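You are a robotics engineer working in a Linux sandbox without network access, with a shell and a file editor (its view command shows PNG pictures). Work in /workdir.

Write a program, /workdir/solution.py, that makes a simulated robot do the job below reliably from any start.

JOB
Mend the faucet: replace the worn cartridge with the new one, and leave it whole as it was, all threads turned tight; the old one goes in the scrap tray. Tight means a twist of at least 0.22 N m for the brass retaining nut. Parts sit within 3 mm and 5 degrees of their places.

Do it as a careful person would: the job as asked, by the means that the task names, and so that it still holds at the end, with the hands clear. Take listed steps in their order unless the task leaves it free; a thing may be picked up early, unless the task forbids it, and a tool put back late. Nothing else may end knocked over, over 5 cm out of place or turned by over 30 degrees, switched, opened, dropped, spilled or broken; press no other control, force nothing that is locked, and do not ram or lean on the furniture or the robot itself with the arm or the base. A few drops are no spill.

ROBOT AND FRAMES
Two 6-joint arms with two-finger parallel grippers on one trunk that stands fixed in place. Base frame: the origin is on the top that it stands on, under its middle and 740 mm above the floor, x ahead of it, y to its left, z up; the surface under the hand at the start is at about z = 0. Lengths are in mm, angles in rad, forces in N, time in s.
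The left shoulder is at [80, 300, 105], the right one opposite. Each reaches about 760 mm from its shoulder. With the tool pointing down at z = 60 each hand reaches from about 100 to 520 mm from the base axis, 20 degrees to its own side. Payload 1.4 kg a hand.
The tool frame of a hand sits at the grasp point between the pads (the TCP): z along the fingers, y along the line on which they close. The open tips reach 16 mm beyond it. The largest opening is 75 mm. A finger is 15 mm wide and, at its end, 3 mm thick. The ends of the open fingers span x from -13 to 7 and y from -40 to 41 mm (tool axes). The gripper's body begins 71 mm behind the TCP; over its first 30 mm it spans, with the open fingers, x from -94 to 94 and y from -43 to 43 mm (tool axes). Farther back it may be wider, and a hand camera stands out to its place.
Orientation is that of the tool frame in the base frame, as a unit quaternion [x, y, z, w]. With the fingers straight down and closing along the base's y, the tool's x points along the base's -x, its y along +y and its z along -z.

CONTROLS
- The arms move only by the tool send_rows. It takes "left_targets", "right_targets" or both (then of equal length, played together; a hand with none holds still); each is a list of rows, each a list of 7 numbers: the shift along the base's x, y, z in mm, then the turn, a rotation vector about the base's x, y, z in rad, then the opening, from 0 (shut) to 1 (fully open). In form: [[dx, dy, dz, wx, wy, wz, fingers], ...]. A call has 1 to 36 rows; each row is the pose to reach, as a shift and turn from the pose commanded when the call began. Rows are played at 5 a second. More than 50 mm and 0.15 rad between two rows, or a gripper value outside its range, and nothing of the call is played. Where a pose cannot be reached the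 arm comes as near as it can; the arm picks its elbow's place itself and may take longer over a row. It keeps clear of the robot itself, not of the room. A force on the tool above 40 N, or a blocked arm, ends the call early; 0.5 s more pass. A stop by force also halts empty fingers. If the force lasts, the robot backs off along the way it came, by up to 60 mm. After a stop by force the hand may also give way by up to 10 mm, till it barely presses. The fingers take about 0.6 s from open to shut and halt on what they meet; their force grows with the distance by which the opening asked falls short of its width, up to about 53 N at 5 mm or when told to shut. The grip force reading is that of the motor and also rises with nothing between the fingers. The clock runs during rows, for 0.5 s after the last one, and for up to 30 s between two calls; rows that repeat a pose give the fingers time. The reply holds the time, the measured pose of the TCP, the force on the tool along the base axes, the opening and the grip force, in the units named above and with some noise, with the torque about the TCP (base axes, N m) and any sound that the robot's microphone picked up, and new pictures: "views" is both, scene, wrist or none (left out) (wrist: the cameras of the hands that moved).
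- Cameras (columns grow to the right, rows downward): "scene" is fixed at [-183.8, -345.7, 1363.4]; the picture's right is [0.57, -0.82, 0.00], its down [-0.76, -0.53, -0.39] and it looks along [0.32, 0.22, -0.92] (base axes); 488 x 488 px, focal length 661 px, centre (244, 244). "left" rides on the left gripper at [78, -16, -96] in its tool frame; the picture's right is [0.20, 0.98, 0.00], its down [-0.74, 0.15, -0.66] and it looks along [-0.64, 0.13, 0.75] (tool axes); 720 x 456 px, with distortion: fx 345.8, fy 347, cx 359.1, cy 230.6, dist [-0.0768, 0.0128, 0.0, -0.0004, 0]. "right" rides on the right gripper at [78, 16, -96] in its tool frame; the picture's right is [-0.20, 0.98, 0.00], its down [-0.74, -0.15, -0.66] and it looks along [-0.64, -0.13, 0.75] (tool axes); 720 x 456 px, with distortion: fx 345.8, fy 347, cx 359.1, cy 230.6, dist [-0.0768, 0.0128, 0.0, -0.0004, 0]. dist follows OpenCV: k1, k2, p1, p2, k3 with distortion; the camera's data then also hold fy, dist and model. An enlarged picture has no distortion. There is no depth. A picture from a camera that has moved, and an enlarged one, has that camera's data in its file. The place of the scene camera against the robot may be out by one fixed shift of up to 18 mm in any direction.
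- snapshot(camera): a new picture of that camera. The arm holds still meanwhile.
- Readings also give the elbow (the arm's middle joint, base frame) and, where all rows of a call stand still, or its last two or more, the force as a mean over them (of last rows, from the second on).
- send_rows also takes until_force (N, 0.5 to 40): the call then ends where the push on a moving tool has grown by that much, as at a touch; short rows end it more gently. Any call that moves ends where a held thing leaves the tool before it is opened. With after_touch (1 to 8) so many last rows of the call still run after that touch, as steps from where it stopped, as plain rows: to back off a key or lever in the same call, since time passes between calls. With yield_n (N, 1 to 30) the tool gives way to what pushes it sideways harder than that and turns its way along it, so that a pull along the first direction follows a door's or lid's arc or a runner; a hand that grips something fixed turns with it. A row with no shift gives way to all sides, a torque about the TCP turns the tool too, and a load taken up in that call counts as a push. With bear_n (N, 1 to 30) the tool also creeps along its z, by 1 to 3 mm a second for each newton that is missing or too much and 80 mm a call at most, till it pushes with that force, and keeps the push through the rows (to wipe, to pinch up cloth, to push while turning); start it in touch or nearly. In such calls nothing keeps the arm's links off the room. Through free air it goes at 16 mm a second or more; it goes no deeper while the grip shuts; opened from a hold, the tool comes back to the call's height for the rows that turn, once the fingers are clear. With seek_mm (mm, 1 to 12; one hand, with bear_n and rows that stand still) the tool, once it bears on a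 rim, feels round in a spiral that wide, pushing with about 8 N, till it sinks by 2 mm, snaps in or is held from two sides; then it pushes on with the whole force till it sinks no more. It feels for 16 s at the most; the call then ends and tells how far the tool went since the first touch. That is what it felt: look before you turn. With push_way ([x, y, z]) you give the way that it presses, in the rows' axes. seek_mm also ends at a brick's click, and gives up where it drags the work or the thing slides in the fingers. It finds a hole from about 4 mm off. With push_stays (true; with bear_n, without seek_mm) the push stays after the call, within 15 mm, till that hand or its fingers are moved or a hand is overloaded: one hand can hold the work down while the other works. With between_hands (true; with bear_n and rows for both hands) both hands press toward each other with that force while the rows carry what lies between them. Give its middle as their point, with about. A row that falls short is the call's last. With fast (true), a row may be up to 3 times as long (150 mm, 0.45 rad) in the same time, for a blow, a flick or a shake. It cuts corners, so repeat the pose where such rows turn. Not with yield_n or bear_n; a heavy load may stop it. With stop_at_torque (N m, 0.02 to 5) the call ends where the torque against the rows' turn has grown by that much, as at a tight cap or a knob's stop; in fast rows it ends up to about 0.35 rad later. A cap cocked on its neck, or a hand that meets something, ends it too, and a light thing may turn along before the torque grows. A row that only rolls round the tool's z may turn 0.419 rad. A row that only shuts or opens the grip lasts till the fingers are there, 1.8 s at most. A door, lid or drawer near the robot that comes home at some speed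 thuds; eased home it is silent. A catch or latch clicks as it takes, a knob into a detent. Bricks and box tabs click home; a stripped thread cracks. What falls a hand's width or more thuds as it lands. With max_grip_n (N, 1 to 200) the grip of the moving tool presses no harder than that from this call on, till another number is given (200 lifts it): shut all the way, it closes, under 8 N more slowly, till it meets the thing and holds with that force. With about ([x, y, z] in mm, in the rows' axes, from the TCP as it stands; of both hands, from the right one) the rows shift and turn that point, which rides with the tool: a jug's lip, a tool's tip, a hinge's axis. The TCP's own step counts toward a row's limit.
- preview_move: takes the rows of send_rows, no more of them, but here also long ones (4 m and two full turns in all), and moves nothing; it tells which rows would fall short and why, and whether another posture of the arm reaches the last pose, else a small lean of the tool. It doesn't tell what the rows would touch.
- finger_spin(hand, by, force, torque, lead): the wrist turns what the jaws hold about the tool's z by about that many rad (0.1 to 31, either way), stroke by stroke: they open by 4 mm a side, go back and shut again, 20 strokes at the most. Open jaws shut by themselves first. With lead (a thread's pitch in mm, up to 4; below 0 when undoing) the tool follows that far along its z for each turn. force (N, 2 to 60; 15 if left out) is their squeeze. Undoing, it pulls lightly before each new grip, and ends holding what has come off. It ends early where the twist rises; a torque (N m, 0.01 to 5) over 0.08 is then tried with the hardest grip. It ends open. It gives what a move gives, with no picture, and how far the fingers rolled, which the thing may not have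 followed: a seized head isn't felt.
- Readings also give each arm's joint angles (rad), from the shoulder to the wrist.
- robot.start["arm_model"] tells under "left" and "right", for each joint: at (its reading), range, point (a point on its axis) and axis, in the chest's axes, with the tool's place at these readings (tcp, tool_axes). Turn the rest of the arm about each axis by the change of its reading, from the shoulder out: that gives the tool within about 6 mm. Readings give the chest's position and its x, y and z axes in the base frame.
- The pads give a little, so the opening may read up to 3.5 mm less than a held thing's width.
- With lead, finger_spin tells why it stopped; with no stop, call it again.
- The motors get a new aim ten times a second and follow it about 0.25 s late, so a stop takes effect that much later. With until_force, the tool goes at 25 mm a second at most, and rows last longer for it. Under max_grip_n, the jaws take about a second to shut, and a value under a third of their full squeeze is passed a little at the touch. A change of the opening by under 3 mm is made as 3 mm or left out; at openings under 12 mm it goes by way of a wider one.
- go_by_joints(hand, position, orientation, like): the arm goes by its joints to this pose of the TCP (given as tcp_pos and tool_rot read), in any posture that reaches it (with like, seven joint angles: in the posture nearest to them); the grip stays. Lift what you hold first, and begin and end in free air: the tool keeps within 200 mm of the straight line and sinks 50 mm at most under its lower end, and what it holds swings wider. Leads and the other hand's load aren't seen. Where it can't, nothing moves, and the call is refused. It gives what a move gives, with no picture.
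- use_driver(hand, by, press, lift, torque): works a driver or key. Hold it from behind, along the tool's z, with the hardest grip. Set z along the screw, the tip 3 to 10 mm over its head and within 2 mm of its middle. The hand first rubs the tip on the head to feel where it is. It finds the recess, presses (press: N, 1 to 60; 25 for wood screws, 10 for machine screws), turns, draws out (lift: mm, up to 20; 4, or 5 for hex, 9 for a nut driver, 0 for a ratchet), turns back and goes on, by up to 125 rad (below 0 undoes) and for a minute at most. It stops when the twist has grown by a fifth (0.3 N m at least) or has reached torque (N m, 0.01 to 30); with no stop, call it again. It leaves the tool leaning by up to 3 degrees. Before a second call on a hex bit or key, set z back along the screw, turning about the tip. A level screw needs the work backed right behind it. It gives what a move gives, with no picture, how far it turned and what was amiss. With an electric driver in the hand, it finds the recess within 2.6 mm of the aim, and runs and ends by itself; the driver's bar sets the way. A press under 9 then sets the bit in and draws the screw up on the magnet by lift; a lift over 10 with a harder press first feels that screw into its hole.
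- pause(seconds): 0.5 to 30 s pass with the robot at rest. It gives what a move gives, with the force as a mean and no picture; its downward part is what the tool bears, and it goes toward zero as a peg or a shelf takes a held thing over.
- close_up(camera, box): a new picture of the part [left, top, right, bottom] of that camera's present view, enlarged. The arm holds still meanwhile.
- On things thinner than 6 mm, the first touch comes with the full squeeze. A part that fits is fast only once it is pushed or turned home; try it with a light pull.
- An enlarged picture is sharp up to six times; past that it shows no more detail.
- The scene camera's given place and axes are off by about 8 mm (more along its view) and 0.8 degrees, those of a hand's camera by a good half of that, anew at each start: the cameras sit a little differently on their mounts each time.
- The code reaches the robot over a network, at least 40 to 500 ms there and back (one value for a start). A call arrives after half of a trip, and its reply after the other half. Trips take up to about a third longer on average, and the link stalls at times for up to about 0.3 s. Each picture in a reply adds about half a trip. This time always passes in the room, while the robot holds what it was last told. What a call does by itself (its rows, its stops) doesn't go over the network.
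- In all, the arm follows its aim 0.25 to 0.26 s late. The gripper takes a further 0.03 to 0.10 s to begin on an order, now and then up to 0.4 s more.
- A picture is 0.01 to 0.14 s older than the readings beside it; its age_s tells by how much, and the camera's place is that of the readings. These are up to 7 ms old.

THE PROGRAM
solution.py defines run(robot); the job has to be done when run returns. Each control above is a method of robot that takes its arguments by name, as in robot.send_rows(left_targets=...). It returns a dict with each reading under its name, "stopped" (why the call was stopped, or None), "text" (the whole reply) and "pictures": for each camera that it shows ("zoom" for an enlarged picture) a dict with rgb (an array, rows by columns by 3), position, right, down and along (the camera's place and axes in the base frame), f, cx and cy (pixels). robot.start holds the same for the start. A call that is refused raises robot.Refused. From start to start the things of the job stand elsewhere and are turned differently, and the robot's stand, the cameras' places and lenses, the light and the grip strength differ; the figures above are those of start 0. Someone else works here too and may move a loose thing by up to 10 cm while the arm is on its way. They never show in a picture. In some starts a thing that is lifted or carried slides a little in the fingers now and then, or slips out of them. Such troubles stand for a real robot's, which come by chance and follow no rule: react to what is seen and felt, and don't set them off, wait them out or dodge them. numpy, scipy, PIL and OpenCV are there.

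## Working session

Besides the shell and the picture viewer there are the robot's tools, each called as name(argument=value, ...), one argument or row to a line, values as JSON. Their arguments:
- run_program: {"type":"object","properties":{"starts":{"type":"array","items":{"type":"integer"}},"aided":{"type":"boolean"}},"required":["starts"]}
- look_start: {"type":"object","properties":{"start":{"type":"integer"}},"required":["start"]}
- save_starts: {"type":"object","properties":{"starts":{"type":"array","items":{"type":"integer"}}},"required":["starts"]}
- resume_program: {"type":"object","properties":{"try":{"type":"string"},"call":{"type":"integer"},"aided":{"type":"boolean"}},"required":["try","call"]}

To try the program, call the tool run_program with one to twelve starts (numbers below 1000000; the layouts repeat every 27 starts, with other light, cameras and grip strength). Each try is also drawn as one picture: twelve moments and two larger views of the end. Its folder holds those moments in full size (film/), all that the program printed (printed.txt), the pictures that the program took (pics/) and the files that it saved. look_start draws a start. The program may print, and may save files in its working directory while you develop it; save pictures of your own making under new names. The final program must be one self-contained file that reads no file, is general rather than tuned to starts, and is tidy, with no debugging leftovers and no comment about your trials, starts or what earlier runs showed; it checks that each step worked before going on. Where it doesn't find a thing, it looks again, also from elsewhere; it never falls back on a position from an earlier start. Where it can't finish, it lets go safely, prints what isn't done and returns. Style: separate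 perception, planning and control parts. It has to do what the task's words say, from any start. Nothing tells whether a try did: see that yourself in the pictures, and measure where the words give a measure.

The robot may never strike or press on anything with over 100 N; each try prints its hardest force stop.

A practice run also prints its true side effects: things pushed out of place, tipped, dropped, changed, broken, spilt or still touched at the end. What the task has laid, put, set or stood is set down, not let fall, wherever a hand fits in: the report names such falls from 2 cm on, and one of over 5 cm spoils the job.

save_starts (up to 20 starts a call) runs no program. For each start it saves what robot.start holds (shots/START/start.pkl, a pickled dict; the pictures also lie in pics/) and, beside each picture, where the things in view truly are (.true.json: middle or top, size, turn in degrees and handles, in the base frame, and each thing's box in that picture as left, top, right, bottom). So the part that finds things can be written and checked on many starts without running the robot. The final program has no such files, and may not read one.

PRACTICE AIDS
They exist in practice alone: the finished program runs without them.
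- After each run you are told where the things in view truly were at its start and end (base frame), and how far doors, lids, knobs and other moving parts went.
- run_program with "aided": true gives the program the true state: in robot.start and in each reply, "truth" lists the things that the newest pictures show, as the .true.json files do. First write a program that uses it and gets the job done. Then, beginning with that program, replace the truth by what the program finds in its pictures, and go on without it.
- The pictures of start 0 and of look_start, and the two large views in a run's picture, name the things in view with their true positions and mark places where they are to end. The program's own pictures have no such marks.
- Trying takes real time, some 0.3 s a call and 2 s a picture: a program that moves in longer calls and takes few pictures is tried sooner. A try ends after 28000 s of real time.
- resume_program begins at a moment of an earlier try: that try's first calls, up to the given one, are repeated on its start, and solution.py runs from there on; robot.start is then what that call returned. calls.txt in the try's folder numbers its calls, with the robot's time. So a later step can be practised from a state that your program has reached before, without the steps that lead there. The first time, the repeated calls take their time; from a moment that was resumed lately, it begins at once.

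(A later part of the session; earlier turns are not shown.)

```bash
cd /workdir; ls; wc -l src/*; cat dev/cfg.json; cat dev/build.sh
```

```text
__pycache__
bak
dev
m0.png
m1.png
m2.png
mont.py
pics
runs
shots
solution.py
src
start0
v.png
  123 src/a_geo.py
  298 src/b_core.py
   59 src/c_models.py
  199 src/d_find.py
  274 src/d_world.py
   86 src/e_chain.py
  318 src/f_plan.py
  193 src/g_arm.py
  569 src/h_job.py
 2119 total
{"drops":1,"chance":0.05,"toss":0.25,"share":0.6}
#!/bin/bash
cd /workdir; cat src/[a-h]_*.py "$@" > solution.py; python3 -m py_compile solution.py && wc -l solution.py
```

```bash
cd /workdir; cat src/a_geo.py src/b_core.py
```

```text
"""Mend a faucet: swap its worn cartridge for the new one and put it together again.

The file has five parts: geometry, perception, planning, control and the job.
Poses are 4 x 4 matrices; lengths are in mm and angles in rad.
"""
import itertools
from contextlib import suppress

import cv2
import numpy as np
from scipy.spatial import ConvexHull
from scipy.spatial.transform import Rotation

# ============================================================================
# Geometry
# ============================================================================

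X, Y, Z = np.eye(3)
DEG = np.pi / 180
HOME = np.eye(4)
ALL_ROUND = np.arange(0, 360, 15) * DEG


def unit(v):
    v = np.asarray(v, float)
    return v / np.maximum(np.linalg.norm(v, axis=-1, keepdims=True), 1e-12)


def wrap(angle, period=2 * np.pi):
    return (angle + period / 2) % period - period / 2


def heading(angle):
    return np.array([np.cos(angle), np.sin(angle), 0.0])


def bearing(v):
    return np.arctan2(v[1], v[0])


def shift(v):
    pose = np.eye(4)
    pose[:3, 3] = v
    return pose


def frame(origin, axes):
    pose = shift(origin)
    pose[:3, :3] = Rotation.from_matrix(np.transpose(axes)).as_matrix()
    return pose


def turn(vector, about=(0, 0, 0)):
    """The turn by a rotation vector about a point."""
    pose = np.eye(4)
    pose[:3, :3] = cv2.Rodrigues(np.asarray(vector, float))[0]
    pose[:3, 3] = about - pose[:3, :3] @ np.asarray(about, float)
    return pose


def turn_between(a, b):
    """The rotation vector of the shortest turn from direction a to direction b."""
    axis = np.cross(unit(a), unit(b))
    return unit(axis) * np.arctan2(np.linalg.norm(axis), unit(a) @ unit(b))


def rotation_vector(pose):
    return Rotation.from_matrix(pose[:3, :3]).as_rotvec()


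def inverse(pose):
    return np.linalg.inv(pose)


def carry(pose, points):
    return np.asarray(points, float) @ pose[:3, :3].T + pose[:3, 3]


def place(pose):
    return pose[:3, 3]


def yaw_of(pose):
    return np.arctan2(pose[1, 0] - pose[0, 1], pose[0, 0] + pose[1, 1])


def tilt_of(pose):
    return np.arccos(np.clip(pose[2, 2], -1, 1))


def difference(a, b):
    """Shift and rotation vector, in base axes, that lead from pose b to pose a."""
    return np.r_[place(a) - place(b), rotation_vector(a @ inverse(b))]


def gaps_between(a, b):
    """The distance and the angle between two poses."""
    return np.linalg.norm(difference(a, b).reshape(2, 3), axis=1)


def are_alike(a, b):
    return np.all(gaps_between(a, b) < (25, 0.4))


def moved(pose, step):
    """The pose after a shift and a turn about its own origin, both in base axes."""
    return shift(step[:3]) @ turn(step[3:], place(pose)) @ pose


def blend(a, b, share):
    return moved(a, difference(b, a) * share)


def raised(pose, lift):
    return shift(Z * lift) @ pose


def turns_of(pose, angles):
    return [turn(Z * angle, place(pose)) @ pose for angle in angles]


class Trouble(Exception):
    """A step did not work out."""


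# ============================================================================
# Perception: cameras, solid models and fitting them to the edges in pictures
# ============================================================================

class View:
    """A picture with its camera, whose pose may be corrected."""

    def __init__(self, picture):
        self.rgb = np.asarray(picture["rgb"], np.uint8)
        self.given = self.pose = frame(picture["position"], [picture[k] for k in ("right", "down", "along")])
        self.focal = np.array([picture["f"], picture.get("fy", picture["f"])], float)
        self.centre = np.array([picture["cx"], picture["cy"]], float)
        self.dist = np.array(picture.get("dist", np.zeros(5)), float)
        self.size = np.array(self.rgb.shape[1::-1])
        self.log = np.log(cv2.GaussianBlur(self.rgb.astype(np.float32), (0, 0), 0.8) + 25)
        self.fields = {}

    @property
    def eye(self):
        return place(self.pose)

    def project(self, points):
        local = (np.asarray(points, float) - self.eye) @ self.pose[:3, :3]
        x, y = np.moveaxis(local[..., :2] / np.maximum(local[..., 2:], 1e-3), -1, 0)
        k1, k2, p1, p2, k3 = self.dist
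        r = np.minimum(x * x + y * y, 3.0)
        gain = 1 + r * (k1 + r * (k2 + r * k3))
        bent = [x * gain + 2 * p1 * x * y + p2 * (r + 2 * x * x),
                y * gain + 2 * p2 * x * y + p1 * (r + 2 * y * y)]
        return np.stack(bent, -1) * self.focal + self.centre

    def ray(self, pixel):
        matrix = np.diag([*self.focal, 1.0])
        matrix[:2, 2] = self.centre
        flat = cv2.undistortPoints(np.array([[pixel]], float), matrix, self.dist)[0, 0]
        return self.pose[:3, :3] @ [*flat, 1.0]

    def at_height(self, pixel, z):
        ray = self.ray(pixel)
        return self.eye + ray * (z - self.eye[2]) / min(ray[2], -1e-3)

    def pixels_per_mm(self, point):
        return self.focal[0] / max((point - self.eye) @ self.pose[:3, 2], 20.0)

    def shows(self, pixels, border=2):
        return np.all((pixels > border) & (pixels < self.size - 1 - border), axis=-1)

    def outline(self, points, tangents):
        """Pixels and unit normals of edge points."""
        pixels = self.project(points)
        along = unit(self.project(points + 0.1 * tangents) - pixels)
        return pixels, np.c_[-along[:, 1], along[:, 0]]

    def edge_field(self, blur):
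        """Edge directions as doubled angles, near unit length on any clear edge."""
        if blur not in self.fields:
            gx, gy = (cv2.Sobel(self.log, -1, *d, scale=1 / 8) for d in ((1, 0), (0, 1)))
            field = np.dstack([(gx * gx - gy * gy).sum(2), (2 * gx * gy).sum(2)])
            field /= (gx * gx + gy * gy).sum(2)[..., None] + 0.05 ** 2
            self.fields[blur] = cv2.GaussianBlur(field, (0, 0), blur)
        return self.fields[blur]

    def edges_across(self, pixels, normals, reach):
        """Offsets and clearness (0 to 1) of the edges on a line across each point."""
        steps = np.arange(-reach - 2, reach + 3, dtype=float)
        line = pixels[:, None] + steps[:, None] * normals[:, None]
        side = 1.5 * np.c_[normals[:, 1], -normals[:, 0]][:, None]
        strips = [sample(self.log, line + k * side) for k in (-1, 0, 1)]
        mean = sum(strips) / 3
        slope = np.linalg.norm(mean[:, 2:] - mean[:, :-2], axis=2) / 2
        slant = np.linalg.norm(strips[2] - strips[0], axis=2)[:, 2:-2] / 3
        before, here, after = slope[:, :-2], slope[:, 1:-1], slope[:, 2:]
        peak = (here > before) & (here >= after)
        offsets = steps[2:-2] + peak * 0.5 * (after - before) / np.maximum(2 * here - before - after, 1e-9)
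        return offsets, peak * here ** 2 / (here ** 2 + 6 * slant ** 2 + 0.035 ** 2)


def sample(image, pixels):
    return cv2.remap(image, pixels.astype(np.float32), None, cv2.INTER_LINEAR,
                     borderMode=cv2.BORDER_REPLICATE)


def segment_points(a, b, spacing):
    a, b = np.asarray(a, float), np.asarray(b, float)
    count = max(1, int(np.linalg.norm(b - a) / spacing))
    points = a + (np.arange(count)[:, None] + 0.5) / count * (b - a)
    return np.c_[points, np.tile(unit(b - a), (count, 1))]


class Block:
    """A convex solid with the straight edges that are worth looking for."""

    def __init__(self, corners, lines=(), spacing=2.0):
        self.corners = np.asarray(corners, float)
        self.middle = self.corners.mean(0)
        self.planes = np.unique(ConvexHull(self.corners).equations.round(6), axis=0)
        self.marks = np.vstack([np.zeros((0, 6))] + [segment_points(a, b, spacing) for a, b in lines])

    @classmethod
    def between(cls, bottom, top, spacing=2.0):
        """The solid between two polygons, with all its edges."""
        bottom, top = np.asarray(bottom, float), np.asarray(top, float)
        lines = [*zip(bottom, np.roll(bottom, 1, 0)), *zip(top, np.roll(top, 1, 0)), *zip(bottom, top)]
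        return cls(np.vstack([bottom, top]), lines, spacing)

    @classmethod
    def prism(cls, polygon, low, high, spacing=2.0):
        return cls.between([(x, y, low) for x, y in polygon], [(x, y, high) for x, y in polygon], spacing)

    def edges(self, eye):
        return self.marks

    def crossing(self, points, eye):
        """Where the lines from the points to the eye enter and leave, as shares."""
        start = points @ self.planes[:, :3].T + self.planes[:, 3] + 0.3
        rate = (eye - points) @ self.planes[:, :3].T
        share = -start / np.where(rate == 0, 1e-9, rate)
        return np.where(rate < 0, share, 0).max(1).clip(0), np.where(rate >= 0, share, 1).min(1).clip(None, 1)

    def hides(self, points, eye):
        enter, leave = self.crossing(points, eye)
        return enter < leave

    def distance(self, points):
        return (points @ self.planes[:, :3].T + self.planes[:, 3]).max(-1)


class Lathe:
    """A solid of revolution. Its profile of (r, z) runs counterclockwise; a corner
    given as (r, z, True) shows as a ring."""

    CELL = 0.2

    def __init__(self, profile, pose=HOME, spacing=2.0):
        self.pose, self.back = pose, inverse(pose)
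        corners = np.array([corner[:2] for corner in profile], float)
        self.low = np.array([0, corners[:, 1].min()]) - 1
        self.radius, self.top = corners.max(0)
        cells = (corners - self.low) / self.CELL
        section = np.zeros((cells.max(0)[::-1] + 6).astype(int), np.uint8)
        cv2.fillPoly(section, [cells.round().astype(np.int32)], 1)
        section[:, :5] = section[:, 5:6]
        self.section = cv2.erode(section, np.ones((4, 4), np.uint8)) > 0
        self.box = Block.prism(rectangle(2 * self.radius + 1, 2 * self.radius + 1), self.low[1], self.top + 1)
        self.middle = carry(pose, self.box.middle)
        self.rings = np.vstack([np.zeros((0, 6))] + [ring(*c[:2], spacing) for c in profile if len(c) > 2])
        walls = [segment_points([*a, 0], [*b, 0], spacing) for a, b in zip(corners, corners[1:]) if b[1] > a[1]]
        self.walls = np.vstack([np.zeros((0, 6))] + walls)

    def edges(self, eye):
        eye = carry(self.back, eye)
        r, z, _, dr, dz, _ = self.walls.T
        cosine = (dz * r + dr * (eye[2] - z)) / (dz * np.hypot(*eye[:2]) + 1e-9)
        marks = [self.rings]
        for sign in (1, -1):
            angle = bearing(eye) + sign * np.arccos(cosine.clip(-1, 1))
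            c, s = np.cos(angle), np.sin(angle)
            points = np.c_[r * c, r * s, z]
            tangents = unit(np.cross(np.c_[dz * c, dz * s, -dr], eye - points))
            marks.append(np.c_[points, tangents][np.abs(cosine) < 1])
        return carry_marks(self.pose, np.vstack(marks))

    def hides(self, points, eye):
        points, eye = carry(self.back, points), carry(self.back, eye)
        enter, leave = self.box.crossing(points, eye)
        hidden = enter < leave
        shares = np.linspace(enter[hidden], leave[hidden], 40).T[..., None]
        path = points[hidden, None] + shares * (eye - points[hidden, None])
        column = ((np.hypot(path[..., 0], path[..., 1]) - self.low[0]) / self.CELL + 1).astype(int)
        row = ((path[..., 2] - self.low[1]) / self.CELL + 1).astype(int)
        rows, columns = self.section.shape
        hidden[hidden] = self.section[row.clip(0, rows - 1), column.clip(0, columns - 1)].any(1)
        return hidden

    def distance(self, points):
        x, y, z = carry(self.back, points).T
        return np.max([np.hypot(x, y) - self.radius, self.low[1] - z, z - self.top], 0)


def rectangle(width, length, chamfer=0.0, middle=(0, 0)):
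    x, y = width / 2, length / 2
    corners = [(x, y - chamfer), (x - chamfer, y), (chamfer - x, y), (-x, y - chamfer)]
    corners = np.array(corners if chamfer else corners[::2])
    return np.vstack([corners, -corners]) + middle


def ring(radius, z, spacing):
    angle = np.linspace(0, 2 * np.pi, max(8, int(2 * np.pi * radius / spacing)), endpoint=False)
    c, s = np.cos(angle), np.sin(angle)
    return np.c_[radius * c, radius * s, z + 0 * c, -s, c, 0 * c]


def middle_of(solids):
    """The point on the z axis that is level with the solids' middles."""
    return Z * np.mean([solid.middle[2] for solid in solids])


def carry_marks(pose, marks):
    return np.c_[carry(pose, marks[:, :3]), marks[:, 3:] @ pose[:3, :3].T]


def hidden_by(bodies, points, eye):
    """Which points the bodies, given as (solids, pose), hide from the eye."""
    hidden = np.zeros(len(points), bool)
    for solids, pose in bodies:
        back = inverse(pose)
        local, local_eye = carry(back, points), carry(back, eye)
        for solid in solids:
            hidden[~hidden] = solid.hides(local[~hidden], local_eye)
    return hidden


def visible_marks(solids, pose, eye, others=()):
    """Edge points and tangents of the solids, in their own frame, that the eye sees."""
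    marks = np.vstack([solid.edges(carry(inverse(pose), eye)) for solid in solids])
    return marks[~hidden_by([(solids, pose), *others], carry(pose, marks[:, :3]), eye)]


def best_shift(view, marks, reach, depth):
    """Slide the edge points by up to `reach` in x and y and `depth` along the line of sight.
    Returns how well they best meet the picture's edges, and that shift."""
    marks = marks[view.shows(view.project(marks[:, :3]))]
    if len(marks) < 20:
        return -1.0, np.zeros(3)
    marks = marks[::len(marks) // 250 + 1]
    points, middle = marks[:, :3], marks[:, :3].mean(0)
    pixels, normals = view.outline(points, marks[:, 3:])
    scale = view.pixels_per_mm(middle)
    stride = max(2, round(reach * scale / 14))
    across, along = (np.arange(-round(far / step), round(far / step) + 1) * step
                     for far, step in ((reach, stride / scale), (depth, max(4.0, 3 * stride / scale))))
    shifts = np.stack(np.meshgrid(across, across, along), -1).reshape(-1, 3) @ [X, Y, unit(middle - view.eye)]
    slopes = np.stack([view.project(points + axis) - pixels for axis in (X, Y, Z)]).astype(np.float32)
    field = sample(view.edge_field(0.6 * stride), pixels + np.tensordot(shifts.astype(np.float32), slopes, 1))
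    nx, ny = normals.T
    scores = (field[..., 0] @ (nx * nx - ny * ny) + field[..., 1] @ (2 * nx * ny)) / max(len(points), 60)
    return scores.max(), shifts[scores.argmax()]


def refine(solids, pose, views, expected, spread, others=(), widths=(3.0, 2.0, 1.4, 1.0, 0.7)):
    """Fit the pose to the edges in the views, which share one eye.

    The pose is held near `expected` by `spread`: three lengths along the base's axes and three
    angles about its own. Returns the pose and the share of the outline that was found.
    """
    axes = np.eye(6)
    axes[3:, 3:] = expected[:3, :3]
    stiffness = axes @ np.diag(1 / np.square(spread)) @ axes.T
    pivot = shift(middle_of(solids))
    found = np.zeros(0)
    for width in widths:
        local = visible_marks(solids, pose, views[0].eye, others)
        for _ in range(3):
            marks = carry_marks(pose, local)
            normal, pull = stiffness.copy(), stiffness @ difference(expected @ pivot, pose @ pivot)
            found = np.zeros(0)
            for view in views:
                jacobian, offset, weight, blur = edge_pull(view, marks, place(pose @ pivot), width)
                normal += (jacobian.T * weight) @ jacobian / (3 * blur) ** 2
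                pull += (jacobian.T * weight) @ offset / (3 * blur) ** 2
                found = np.r_[found, weight]
            pose = moved(pose @ pivot, np.linalg.solve(normal, pull)) @ inverse(pivot)
    return pose, found.sum() / max(len(found), 60)


def edge_pull(view, marks, origin, width):
    """For each edge point in the view: how a move of the body shifts it across its edge,
    how far off the picture's edge lies, and how surely there is one."""
    blur = width * np.sqrt(view.focal[0] / 346)
    pixels, normals = view.outline(marks[:, :3], marks[:, 3:])
    keep = view.shows(pixels, 4)
    points, pixels, normals = marks[keep, :3], pixels[keep], normals[keep]
    if not keep.any():
        return np.zeros((0, 6)), np.zeros(0), np.zeros(0), blur
    offsets, clearness = view.edges_across(pixels, normals, int(3 * blur + 1))
    likelihood = clearness * np.exp(-0.5 * (offsets / blur) ** 2)
    total = likelihood.sum(1)
    slopes = np.stack([((view.project(points + 0.1 * axis) - pixels) * normals).sum(1) / 0.1
                       for axis in (X, Y, Z)], 1)
    offset = (likelihood * offsets).sum(1) / (total + 1e-9)
    return np.c_[slopes, np.cross(points - origin, slopes)], offset, 1.25 * total / (total + 0.25), blur


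def locate(solids, guesses, views, reach, depth, spread, others=(), tries=3):
    """Search round each guessed pose and refine the likeliest: (pose, share of outline found)."""
    ranked = []
    for guess in guesses:
        marks = carry_marks(guess, visible_marks(solids, guess, views[0].eye, others))
        score, step = best_shift(views[0], marks, reach, depth)
        ranked.append((score, shift(step) @ guess, guess))
    ranked.sort(key=lambda entry: -entry[0])
    return best_of([refine(solids, pose, views, guess, spread, others) for _, pose, guess in ranked[:tries]])


def best_of(fits):
    return max(fits, key=lambda fit: fit[1])
```

```bash
cd /workdir; cat src/c_models.py src/d_find.py
```

```text
# The faucet and its parts, each in the frame of the whole faucet: the origin is on the
# table under the body, the spout points along -x and the lever along -y.

def rod(a, b, radius, spacing=3.0):
    axis = np.subtract(b, a)
    length = np.linalg.norm(axis)
    return Lathe([(0, 0), (radius, 0), (radius, length), (0, length)],
                 shift(a) @ turn(turn_between(Z, axis)), spacing)


def spot(x, y, z, radius):
    return Lathe([(0, -0.4), (radius, -0.4), (radius, 0, True), (0, 0)], shift([x, y, z]), 1.0)


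def arc(centre, radii, first, last, count=10):
    angles = np.linspace(first, last, count) * DEG
    return [tuple(np.add(centre, np.multiply(radii, (np.cos(a), np.sin(a))))) for a in angles]


SLAB = Block.prism(rectangle(240, 180, middle=(-70, 40)), 0.5, 30, spacing=4.0)
BODY = Lathe([(0, 30), (31.15, 30), (31.15, 35, True), (24.4, 40.1, True), (24.4, 115.5, True), (21.4, 115, True),
              (21.35, 120.9, True), (19.3, 121.5, True), (19.5, 111), (17.5, 110), (17.5, 81), (0, 81)])
SPOUT = rod((-22, 0, 53.8), (-160, 0, 115.1), 10.6)
NOZZLE = Block([(x, y, z) for x in (-190, -160) for y in (-11, 11) for z in (85, 127)])
FAUCET = [SLAB, BODY, SPOUT]
TRAY = [Block.prism(rectangle(width, length, middle=np.multiply(side, middle)), 0, 30)
        for width, length, middle in ((4, 150, (53, 0)), (110, 4, (0, 73))) for side in (1, -1)]
POLE = rod((0, 0, 0), (0, 0, 500), 38)          # the robot's own post
PEDESTAL = rod((0, 0, 0), (0, 0, 150), 64)      # the foot of an arm

CARTRIDGE = [Lathe([(0, 81), (16, 81), (17, 85.8, True), (17, 112.7, True), (12, 112.7, True), (12, 132.8, True),
                    (10.9, 134.1, True), (0, 134.1)], spacing=1.5), rod(Z * 134.1, Z * 155.4, 5.6)]

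HEXAGON = [18.4 * heading(a)[:2] for a in np.arange(30, 360, 60) * DEG]
NUT = [Lathe([(12.35, 111, True), (18.2, 111), (19, 112.2, True), (19, 121.2, True), (12.5, 121.2)], spacing=1.5),
       Block.prism(HEXAGON, 121.2, 133.3, spacing=1.5), spot(0, 0, 133.4, 12.35)]

DOME = [Lathe([(22.6, 115, True), (25, 115, True), *arc((13.8, 129.5), (11.2, 13.15), 0, 90, 30),
               (8.4, 142.65, True), (8.4, 140), (21, 131.2, True)], spacing=1.5)]

ARM_SECTION = [(8.1, 162.7), (5, 165.95), (-5, 165.95), (-8.1, 162.7), (-5, 157.5), (5, 157.5)]
LEVER_ARM = Block.between(*([(x, y, z) for x, z in ARM_SECTION] for y in (-14, -85)), spacing=3.0)
LEVER = [Lathe([(0, 144), (16.2, 144, True), (18, 145.8, True), (18, 162.75, True), (14.9, 167, True), (0, 167)],
               spacing=1.5), LEVER_ARM, spot(-5, 0, 167, 2.9), spot(5, 0, 167, 2.9)]


def fingers(opening):
    """Both fingers in the tool frame."""
    corners = np.array([(6.5, 0, 15), (6.3, 3.4, 15.1), (6.8, 7.8, -11.6), (7.1, 22.9, -48.4), (-6.7, 0.3, 14.9),
                        (-56, 2.9, -41.5), (9.8, 3.8, -62), (-6.7, 3.4, 14.9), (-66, 24, -62), (8, 25, -62),
                        (-66, 4, -62), (-28, 7.8, -11.6), (8, 1.5, -11.6), (-29, 1.5, -11.6)])
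    solids = []
    for side in (1, -1):
        c = (corners + Y * opening / 2) * (1, side, 1)
        solids.append(Block(c[[0, 1, 2, 4, 7, 11, 12, 13]], [c[[1, 2]], c[[0, 4]], c[[0, 6]]], spacing=1.5))
        solids.append(Block(c[[2, 3, 5, 6, 8, 9, 10, 11, 12, 13]], [c[[2, 3]], c[[4, 5]]], spacing=1.5))
    return solids


# ----------------------------------------------------------------------------
# Finding things with the hand cameras
# ----------------------------------------------------------------------------

ROUGH = [25, 25, 12, 0.06, 0.06, 0.08]
# Colours: redness and blueness against the table's, and how far a pixel may be from that.
CHROME, BRASS, BLUE, BROWN = (-0.13, 0.18, 0.19), (0.09, -0.36, 0.2), (-0.38, 0.56, 0.33), (0.06, -0.02, 0.13)
CELL = 4.0
GRID = np.stack(np.meshgrid(np.arange(-60, 560, CELL), np.arange(-660, 660, CELL), 0.0), -1)[:, :, 0]


class HandCamera:
    """Where a camera sits on its hand: as given, and as its view of the fingers shows."""

    def __init__(self, chain, picture, tool):
        self.chain = chain
        self.given = self.mount = inverse(tool) @ View(picture).given
        self.table_colour = np.zeros(2)

    def calibrate(self, sights):
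        views = [sight.pictures[0] for sight in sights]
        for view in views:
            view.pose = self.given
        pose, share = locate(fingers(sights[0].opening), [HOME], views, 16, 16, [10] * 3 + [0.007] * 3)
        if share < 0.5:
            raise Trouble("a hand's camera does not show its fingers")
        self.mount = inverse(pose) @ self.given
        near = (GRID[..., 0] > 120) & (GRID[..., 0] < 400) & (np.abs(GRID[..., 1] - self.chain.base[1]) < 180)
        self.table_colour = np.array([np.nanmedian([sight.from_above(chroma(sight.pictures[0])[..., k], 0)[near]
                                                    for sight in sights]) for k in (0, 1)])


class Sight:
    """What a hand's camera sees from one posture: a wide picture, and perhaps a close one."""

    LOAD = Block.prism(rectangle(70, 40), -30, 65)      # the room that a held part may take up

    def __init__(self, camera, picture, opening, loaded=False):
        self.camera, self.opening, self.loaded, self.pictures = camera, opening, loaded, [View(picture)]
        self.joints = camera.chain.fold(self.pictures[0].given @ inverse(camera.given))

    @property
    def tool(self):
        return self.camera.chain.pose_at(self.joints)

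    @property
    def views(self):
        """The pictures, placed by all that is known of the arm by now."""
        fix = self.tool @ self.camera.mount @ inverse(self.pictures[0].given)
        for view in self.pictures:
            view.pose = fix @ view.given
        return self.pictures

    @property
    def hand(self):
        return fingers(self.opening), self.tool

    @property
    def middle(self):
        """The point of the table in the middle of what the fingers leave free."""
        view = self.views[0]
        return view.at_height(view.size * (0.5, 0.25), 0)

    def open_pixels(self):
        """Mask of the wide picture without the gripper."""
        view, (solids, tool) = self.views[0], self.hand
        mask = np.ones(view.rgb.shape[:2], np.uint8)
        for solid in solids + [self.LOAD] * self.loaded:
            outline = cv2.convexHull(view.project(carry(tool, solid.corners)).astype(np.int32))
            cv2.fillConvexPoly(mask, outline, 0)
        mask[int(0.75 * len(mask)):] = 0
        return cv2.erode(mask, np.ones((21, 21), np.uint8))

    def from_above(self, image, height):
        """An image of the wide picture's size, laid on the grid at this height; NaN where unseen."""
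        view = self.views[0]
        pixels = view.project(GRID + Z * height)
        steep = unit(view.eye - GRID)[..., 2] > 0.5
        seen = view.shows(pixels) & steep & (sample(self.open_pixels(), pixels) > 0)
        return np.where(seen, sample(image.astype(np.float32), pixels), np.nan)

    def shows(self, point):
        view = self.views[0]
        return view.shows(view.project(point))

    def tint(self):
        """Redness and blueness of the wide picture, against the table's colour."""
        return chroma(self.pictures[0]) - self.camera.table_colour

    def coloured(self, colour):
        return np.linalg.norm(self.tint() - colour[:2], axis=2) < colour[2]

    def colour_share(self, colour, solids, pose, others):
        """How much of what the wide picture shows of the solids has this colour."""
        view = self.views[0]
        pixels = view.project(carry(pose, visible_marks(solids, pose, view.eye, [self.hand, *others])[:, :3]))
        inside = np.zeros(view.rgb.shape[:2], np.uint8)
        if len(pixels):
            cv2.fillConvexPoly(inside, cv2.convexHull(pixels.astype(np.int32)), 1)
        return inside[self.coloured(colour)].sum() / max(inside.sum(), 50)

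    def locate(self, solids, guesses, reach, depth, spread, others=(), tries=3):
        return locate(solids, guesses, self.views, reach, depth, spread, [self.hand, *others], tries)


def chroma(view):
    return view.log[..., ::2] - view.log[..., 1:2]


def mean_of(maps, unseen):
    seen = np.isfinite(maps).sum(0)
    return np.where(seen > 0, np.nansum(maps, 0) / np.maximum(seen, 1), unseen)


def grid_pose(row, column, yaw):
    return shift(GRID[row, column]) @ turn(Z * yaw)


def match_rectangle(evidence, width, length):
    """Middle and yaw of the rectangle that best fits a grid of evidence from -1 to 1."""
    offsets = np.stack(np.meshgrid(*[np.arange(-180, 181, CELL)] * 2, 0.0), -1)[:, :, 0]
    best = (-np.inf, None)
    for yaw in np.arange(0, 180, 5) * DEG:
        beyond = (np.abs(carry(turn(-Z * yaw), offsets)[..., :2]) - (width / 2, length / 2)).max(-1)
        kernel = np.select([beyond < 0, beyond < 20], [1.0, -1.0])
        score = cv2.filter2D(evidence, -1, kernel, borderType=cv2.BORDER_CONSTANT)
        if score.max() > best[0]:
            best = score.max(), grid_pose(*np.unravel_index(score.argmax(), score.shape), yaw)
    return best[1]


def dark_and_grey(sight):
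    view = sight.pictures[0]
    light = view.log[..., 0]
    bright = np.percentile(light[sight.open_pixels() > 0], 90)
    return (light < bright - 0.45) & (sight.tint() @ (-1, 1) > 0.17)


def find_faucet(sights, solids):
    """The faucet, found by its dark slab: (pose, share of outline found, sight)."""
    slabs = [2 * sight.from_above(dark_and_grey(sight), 30) - 1 for sight in sights]
    middle = match_rectangle(mean_of(slabs, -0.3), 240, 180)
    fits = [(None, 0.0, None)]
    for yaws in ((0, 180), (90, 270), (20, 200, -20, 160), (70, 250, 110, 290)):
        for slab in turns_of(middle, np.array(yaws) * DEG):
            guesses = [pose @ shift(-SLAB.middle * (1, 1, 0)) for pose in turns_of(slab, np.arange(-8, 9, 4) * DEG)]
            fits += [(*sight.locate(solids, guesses, 48, 24, ROUGH, tries=4), sight)
                     for sight in sights if sight.shows(carry(guesses[2], Z * 100))]
        if best_of(fits)[1] > 0.6:
            break
    return best_of(fits)


def find_tray(sights):
    """The pose of the red tray, or None."""
    red = mean_of([2 * sight.from_above(sight.tint() @ (1, 0.5) > 0.28, 20) - 1 for sight in sights], 0.0)
    tray = match_rectangle(red, 110, 150)
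    inside = np.all(np.abs(carry(inverse(tray), GRID)[..., :2]) < (50, 70), -1)
    return tray if np.mean(red[inside]) > 0.4 else None


def coloured_cells(sight, colour):
    return sight.from_above(sight.coloured(colour), 0) > 0.5


def changed_cells(sight, earlier):
    """The grid cells that look different than in an earlier sight from the same posture."""
    now, then = (np.dstack([each.from_above(each.pictures[0].log[..., k], 0) for k in range(3)])
                 for each in (sight, earlier))
    now -= np.nanmedian(now - then, axis=(0, 1))
    above = now - cv2.dilate(np.nan_to_num(then, nan=np.inf), None)
    below = cv2.erode(np.nan_to_num(then, nan=-np.inf), None) - now
    return np.maximum(above, below).max(2) > 0.14


def spots_in(cells):
    """The middles of part-sized patches of grid cells."""
    density, spots = cv2.GaussianBlur(cells.astype(np.float32), (0, 0), 10 / CELL), []
    while density.max() > 0.25:
        spots.append(GRID[np.unravel_index(density.argmax(), density.shape)])
        density[np.linalg.norm(GRID - spots[-1], axis=2) < 36] = 0
    return spots


def busy_pixels(sight):
    """Long sharp edges, and colours other than the table's."""
    view = sight.pictures[0]
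    smooth = cv2.GaussianBlur(view.log.mean(2), (0, 0), 0.7)
    slopes = [(1500 * cv2.Sobel(smooth, -1, *d, scale=1 / 8)).astype(np.int16) for d in ((1, 0), (0, 1))]
    _, labels, stats, _ = cv2.connectedComponentsWithStats(cv2.Canny(*slopes, 28, 60, L2gradient=True))
    edges = (labels > 0) & (stats[:, 2:4].max(1) > 18)[labels]
    return cv2.dilate((edges | (np.linalg.norm(sight.tint(), axis=2) > 0.22)).astype(np.uint8), np.ones((15, 15)))


def clutter(sights):
    """The grid cells that are not bare table, or that none of the sights shows."""
    return mean_of([sight.from_above(busy_pixels(sight), 5) for sight in sights], 1.0) > 0.55
```

```bash
cd /workdir; cat src/d_world.py
```

```text
# ----------------------------------------------------------------------------
# Keeping track of where things are
# ----------------------------------------------------------------------------

class Part:
    """A part of the faucet, with what carries it: the faucet, the table, an arm, or None while it is lost.

    width    what the opening reads when the part is held
    tips     the height in its own frame that the fingertips stay above
    facings  the ways that a hand may face to hold it
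    waist    the height and the width at which it is held when it has fallen over
    gates    the lifts above its seat at which it is lined up before it goes lower
    landing  the lift at which it comes to rest before it is pressed or turned home
    rest     how it stands on the table
    falls    the turns in degrees about x and y with which it may lie on a level top,
    props    and those with which it may lean on something
    period   the turn in degrees about its z axis after which it looks the same
    wobble   how far it may be turned about its own axes from where it is thought to be
    tried    the poses of the hand that have failed to take it
    """

    facings, period = ALL_ROUND, 0
    falls, props = [(0, 0), (0, 90), (0, 180)], [(0, y) for y in (23, 45, 68, 113, 135, 158)]

    def __init__(self, name, colour, carrier):
        self.name, self.colour, self.carrier, self.local = name, colour, carrier, HOME
        self.tried = []

    @property
    def pose(self):
        return self.carrier.pose @ self.local if self.carrier else self.local

    @property
    def middle(self):
        return carry(self.pose, middle_of(self.solids))

    @property
    def bulk(self):
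        return self.bulk_at(self.pose)

    def bulk_at(self, pose):
        """The middle of the part's thickest piece."""
        return carry(pose, self.solids[0].middle)

    @property
    def lift(self):
        return self.local[2, 3]

    def put(self, carrier, pose):
        self.carrier, self.local = carrier, inverse(carrier.pose) @ pose if carrier else pose

    def seat(self, faucet, lift=0.0, yaw=0.0):
        self.carrier, self.local = faucet, raised(turn(Z * yaw), lift)

    def guesses(self, pose, spread):
        """The pose, and its turns about each axis that it may be well off about."""
        turns = [0.75 * sign * far * axis for far, axis in zip(spread[3:], HOME[:3, :3]) for sign in (1, -1)
                 if far > 0.09]
        return [pose] + [pose @ turn(vector, middle_of(self.solids)) for vector in turns]

    def swivels(self):
        """The poses that the part takes when it is turned where it lies."""
        period = 360 if np.sin(tilt_of(self.pose)) > 0.1 else self.period
        return [turn(Z * yaw * DEG, self.bulk) @ self.pose for yaw in range(10, period, 10)]

    def stances(self, point, x, y):
        """The poses all round with the part's bulk at this point, turned by so many degrees about y and x."""
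        yaws = np.arange(0, 360 if y % 180 else max(self.period, 1), 15) * DEG
        return [pose @ shift(-self.solids[0].middle)
                for pose in turns_of(shift(point) @ turn(X * x * DEG) @ turn(Y * y * DEG), yaws)]


class Lever(Part):
    solids, width, tips, waist, gates, landing = LEVER, 34.6, 147, (150, 34.6), (19,), 2
    facings = np.add.outer((-90, 90), np.arange(-30, 31, 10)).ravel() * DEG
    rest, period, wobble = turn(X * 11 * DEG, -18 * Y) @ shift(-144 * Z), 360, (0.05, 0.05, 0.15)
    falls = [(6, 0), (6, 90), (0, 180), (6, 270)]
    props = [*itertools.product((-25, 30), (0, 90, 180, 270)), *itertools.product([0], (40, 140, 220, 320))]


class Dome(Part):
    solids, width, tips, waist, gates, landing = DOME, 48.4, 118.5, (122, 48.4), (48, 22), 1.5
    rest, wobble = shift(-115 * Z), (0.02, 0.02, 0.002)


class Nut(Part):
    solids, width, tips, waist, gates, landing = NUT, 31.4, 124.5, (116, 36.8), (52, 29), 6
    facings = np.arange(30, 360, 60) * DEG
    rest, period, wobble = shift(-111 * Z), 60, (0.02, 0.02, 0.45)


class Cartridge(Part):
    solids, width, tips, waist, gates, landing = CARTRIDGE, 22.7, 124.5, (101, 32.6), (52, 35), 4
    rest, falls, wobble = shift(-77 * Z), Part.falls[:2], (0.2, 0.2, 0.002)


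class Table:
    """The table top, with the grid cells that are not free. It carries whatever lies loose."""

    pose, taken = HOME, None


class Faucet:
    """The faucet's pose: `pose` as the last sight showed it, and `steady` from a Kalman filter
    that also learns the joint offsets of the arms from all sights of it."""

    TOP = shift(Z * 130)
    NOISE = np.diag(np.square([1.5] * 3 + [0.008] * 3))

    def __init__(self, chains):
        self.chains, self.lost = chains, True
        self.pose = self.steady = self.covariance = None

    def restart(self, sight, seen):
        self.steady, self.lost = shift(place(seen) * (1, 1, 0)) @ turn(Z * yaw_of(seen)), False
        self.covariance = np.diag(np.square([0.03] * 6 * len(self.chains) + [40, 40, 0.1]))
        self.update(sight, seen)

    def update(self, sight, seen):
        chain, before = sight.camera.chain, sight.tool
        first = 6 * self.chains.index(chain)
        slope = np.zeros((6, len(self.covariance)))
        slope[:, first:first + 6] = -chain.jacobian(sight.joints, place(seen @ self.TOP))
        slope[[0, 1, 5], [-3, -2, -1]] = 1
        self.covariance[-3:, -3:] += np.diag(np.square([0.3, 0.3, 0.002]))
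        gain = self.covariance @ slope.T @ inverse(slope @ self.covariance @ slope.T + self.NOISE)
        step = gain @ difference(seen @ self.TOP, self.steady @ self.TOP)
        self.covariance -= gain @ slope @ self.covariance
        for each, change in zip(self.chains, step[:-3].reshape(-1, 6)):
            each.offsets += change
        self.steady = moved(self.steady, [*step[-3:-1], 0, 0, 0, step[-1]])
        self.pose = sight.tool @ inverse(before) @ seen


class World:
    """All that is known of the things on the table."""

    SURE = 0.45     # share of a thing's outline that has to be found
    CLEAR = 0.65    # share that leaves no doubt

    def __init__(self, chains):
        self.chains, self.faucet, self.table, self.tray = chains, Faucet(chains), Table(), None
        self.lever, self.dome = Lever("lever", CHROME, self.faucet), Dome("dome", CHROME, self.faucet)
        self.nut, self.worn = Nut("nut", BRASS, self.faucet), Cartridge("worn cartridge", BROWN, self.faucet)
        self.new = Cartridge("new cartridge", BLUE, None)
        self.parts = [self.lever, self.dome, self.nut, self.worn, self.new]

    def bodies(self, without=()):
        """The faucet and the parts as (solids, pose)."""
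        parts = [(part.solids, part.pose) for part in self.parts if part.carrier and part not in without]
        return parts + ([] if self.faucet in without else [(FAUCET, self.faucet.pose)])

    def assembly(self):
        """The parts that are known to sit in their very places, and their solids with the faucet's."""
        home = [part for part in (self.lever, self.dome, self.worn, self.new)
                if part.carrier is self.faucet and np.allclose(part.local, HOME)]
        return home, sum((part.solids for part in home), FAUCET)

    def is_on_faucet(self, point):
        x, y, z = carry(inverse(self.faucet.pose), point)
        return np.hypot(x, y) < 60 and z > 85

    def is_in_tray(self, point):
        return self.tray is not None and np.all(np.abs(carry(inverse(self.tray), point)) < (45, 65, 40))

    def is_free(self, point):
        """Whether the bulk of a part can be at this point."""
        gaps = [solid.distance(carry(inverse(pose), point)) for solids, pose in self.bodies() for solid in solids]
        return self.is_on_faucet(point) or (point[2] > -8 and min(gaps) > -4)

    def found(self, part, pose):
        """Note where a lost part has turned up: loose, or back in its place."""
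        local = inverse(self.faucet.pose) @ pose
        x, y, z = part.bulk_at(local) - part.bulk_at(HOME)
        if np.hypot(x, y) < 6 and abs(z) < 14 and tilt_of(local) < 0.15:
            part.seat(self.faucet, max(z, 0.1), yaw_of(local))
        else:
            part.put(self.table, pose)

    def lose(self, part):
        """Note that a part is not where it was thought to be."""
        if part.carrier is self.faucet:
            self.faucet.lost = True
        else:
            part.put(None, part.pose)

    def spot_faucet(self, sights):
        pose, share, sight = find_faucet(sights, self.assembly()[1])
        if share < self.SURE:
            raise Trouble("the faucet is not to be seen")
        self.faucet.restart(sight, pose)

    def map_table(self, sights):
        """Note the clutter and the tray, and about where the new cartridge is if that is not known."""
        self.table.taken, self.tray = clutter(sights), find_tray(sights)
        for spot in spots_in(np.any([coloured_cells(sight, BLUE) for sight in sights], 0))[:1]:
            if not self.new.carrier:
                self.new.put(None, shift(spot) @ self.new.rest)

    def see_faucet(self, sight, rough=False):
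        """Correct the faucet's pose and the arm's joint offsets. Returns whether it was seen."""
        (home, solids), expected = self.assembly(), self.faucet.steady
        others = self.bodies(without=[self.faucet, *home])
        fit = HOME, 0.0
        if not rough:
            fit = sight.locate(solids, [expected], 8, 4, [3, 3, 2, 0.015, 0.015, 0.02], others)
        if fit[1] < self.SURE:
            tilts = itertools.product((-4, 0, 4), (-4, 0, 4), (-8, -4, 0, 4, 8))
            guesses = [turn(np.multiply(tilt, DEG), place(expected @ Faucet.TOP)) @ expected for tilt in tilts]
            fit = sight.locate(solids, guesses, 36, 24, ROUGH, others, tries=6)
        if fit[1] >= self.SURE:
            self.faucet.update(sight, fit[0])
        return fit[1] >= self.SURE

    def see(self, part, sight):
        """Correct a part's pose. Returns whether it was seen about where it was thought to be."""
        if part.carrier is self.faucet:
            return self.see_faucet(sight)
        fit, swivels, others = (HOME, 0.0), [], self.bodies(without=[part])
        if part.carrier is self.table:
            spread, swivels = [20, 20, 5, *part.wobble], part.swivels()
            fit = sight.locate(part.solids, part.guesses(part.pose, spread), 30, 8, spread, others)
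        elif part.carrier.camera is sight.camera:
            spread = [2.5, 2.5, 2.5, 0.1, 0.1, min(part.wobble[2], 0.08)]
            fit = sight.locate(part.solids, part.guesses(part.pose, spread), 10, 8, spread, others)
        if fit[1] < self.CLEAR:
            spread = [20, 20, 12, 0.25, 0.25, part.wobble[2]]
            guesses = part.guesses(part.pose, spread) + swivels
            wider = sight.locate(part.solids, guesses, 30, 20, spread, others, tries=5)
            fit = wider if wider[1] > fit[1] + 0.04 else fit
        if fit[1] >= self.SURE:
            part.put(part.carrier, fit[0])
        return fit[1] >= self.SURE

    def gauge(self, part, sight):
        """How high a part on the faucet sits above its seat, and how it is turned there."""
        spread = [0.1, 0.1, 4, 0.005, 0.005, part.wobble[2]]
        level = self.faucet.pose @ turn(Z * yaw_of(part.local))
        guesses = [guess for lift in (0, 3, 6) for guess in part.guesses(raised(level, lift), spread)]
        pose, share = sight.locate(part.solids, guesses, 0, 0, spread, self.bodies(without=[part]))
        if share < 0.7 * self.SURE:
            part.put(None, part.pose)
            raise Trouble(f"the {part.name} is not to be seen on the faucet")
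        local = inverse(self.faucet.pose) @ pose
        return local[2, 3], yaw_of(local)

    def suspects(self, part, sight, earlier):
        """Points in a sight where a lost part may be, those nearest to where it was first."""
        view, cells = sight.views[0], coloured_cells(sight, part.colour) & (GRID[..., 0] < 500)
        if part is not self.new:
            cells &= changed_cells(sight, earlier)
        known = [*self.bodies(without=[self.faucet]), ([BODY, SPOUT], self.faucet.pose)]
        cells[cells] = ~hidden_by(known, GRID[cells], view.eye)
        points = []
        for pixel in map(view.project, spots_in(cells)):
            on_slab = SLAB.distance(carry(inverse(self.faucet.pose), view.at_height(pixel, 30) - Z)) < 0
            points.append(view.at_height(pixel, 18 + 30 * on_slab))
        return sorted(points, key=lambda point: np.linalg.norm(point - part.bulk))

    def identify(self, part, sights, point):
        """The likeliest pose of a lost part near a point, as two sights show it: (pose, share of outline found)."""
        spread, others, fits = [15, 15, 15, 0.15, 0.15, part.wobble[2]], self.bodies(), [(None, 0.0)]
        for ways, doubt in ((part.falls, 0.0), (part.props, 0.04)):
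            for way, (first, second) in itertools.product(ways, (sights, sights[::-1])):
                fit = first.locate(part.solids, part.stances(point, *way), 28, 20, spread, others, tries=2)
                check = second.locate(part.solids, fit[:1], 10, 10, spread, others)
                colour = max(sight.colour_share(part.colour, part.solids, fit[0], others) for sight in sights)
                if colour > 0.3 and self.is_free(part.bulk_at(fit[0])):
                    fits.append((best_of([fit, check])[0], (fit[1] + check[1]) / 2 - doubt))
            if best_of(fits)[1] > self.CLEAR + 0.05:
                break
        return best_of(fits)
```

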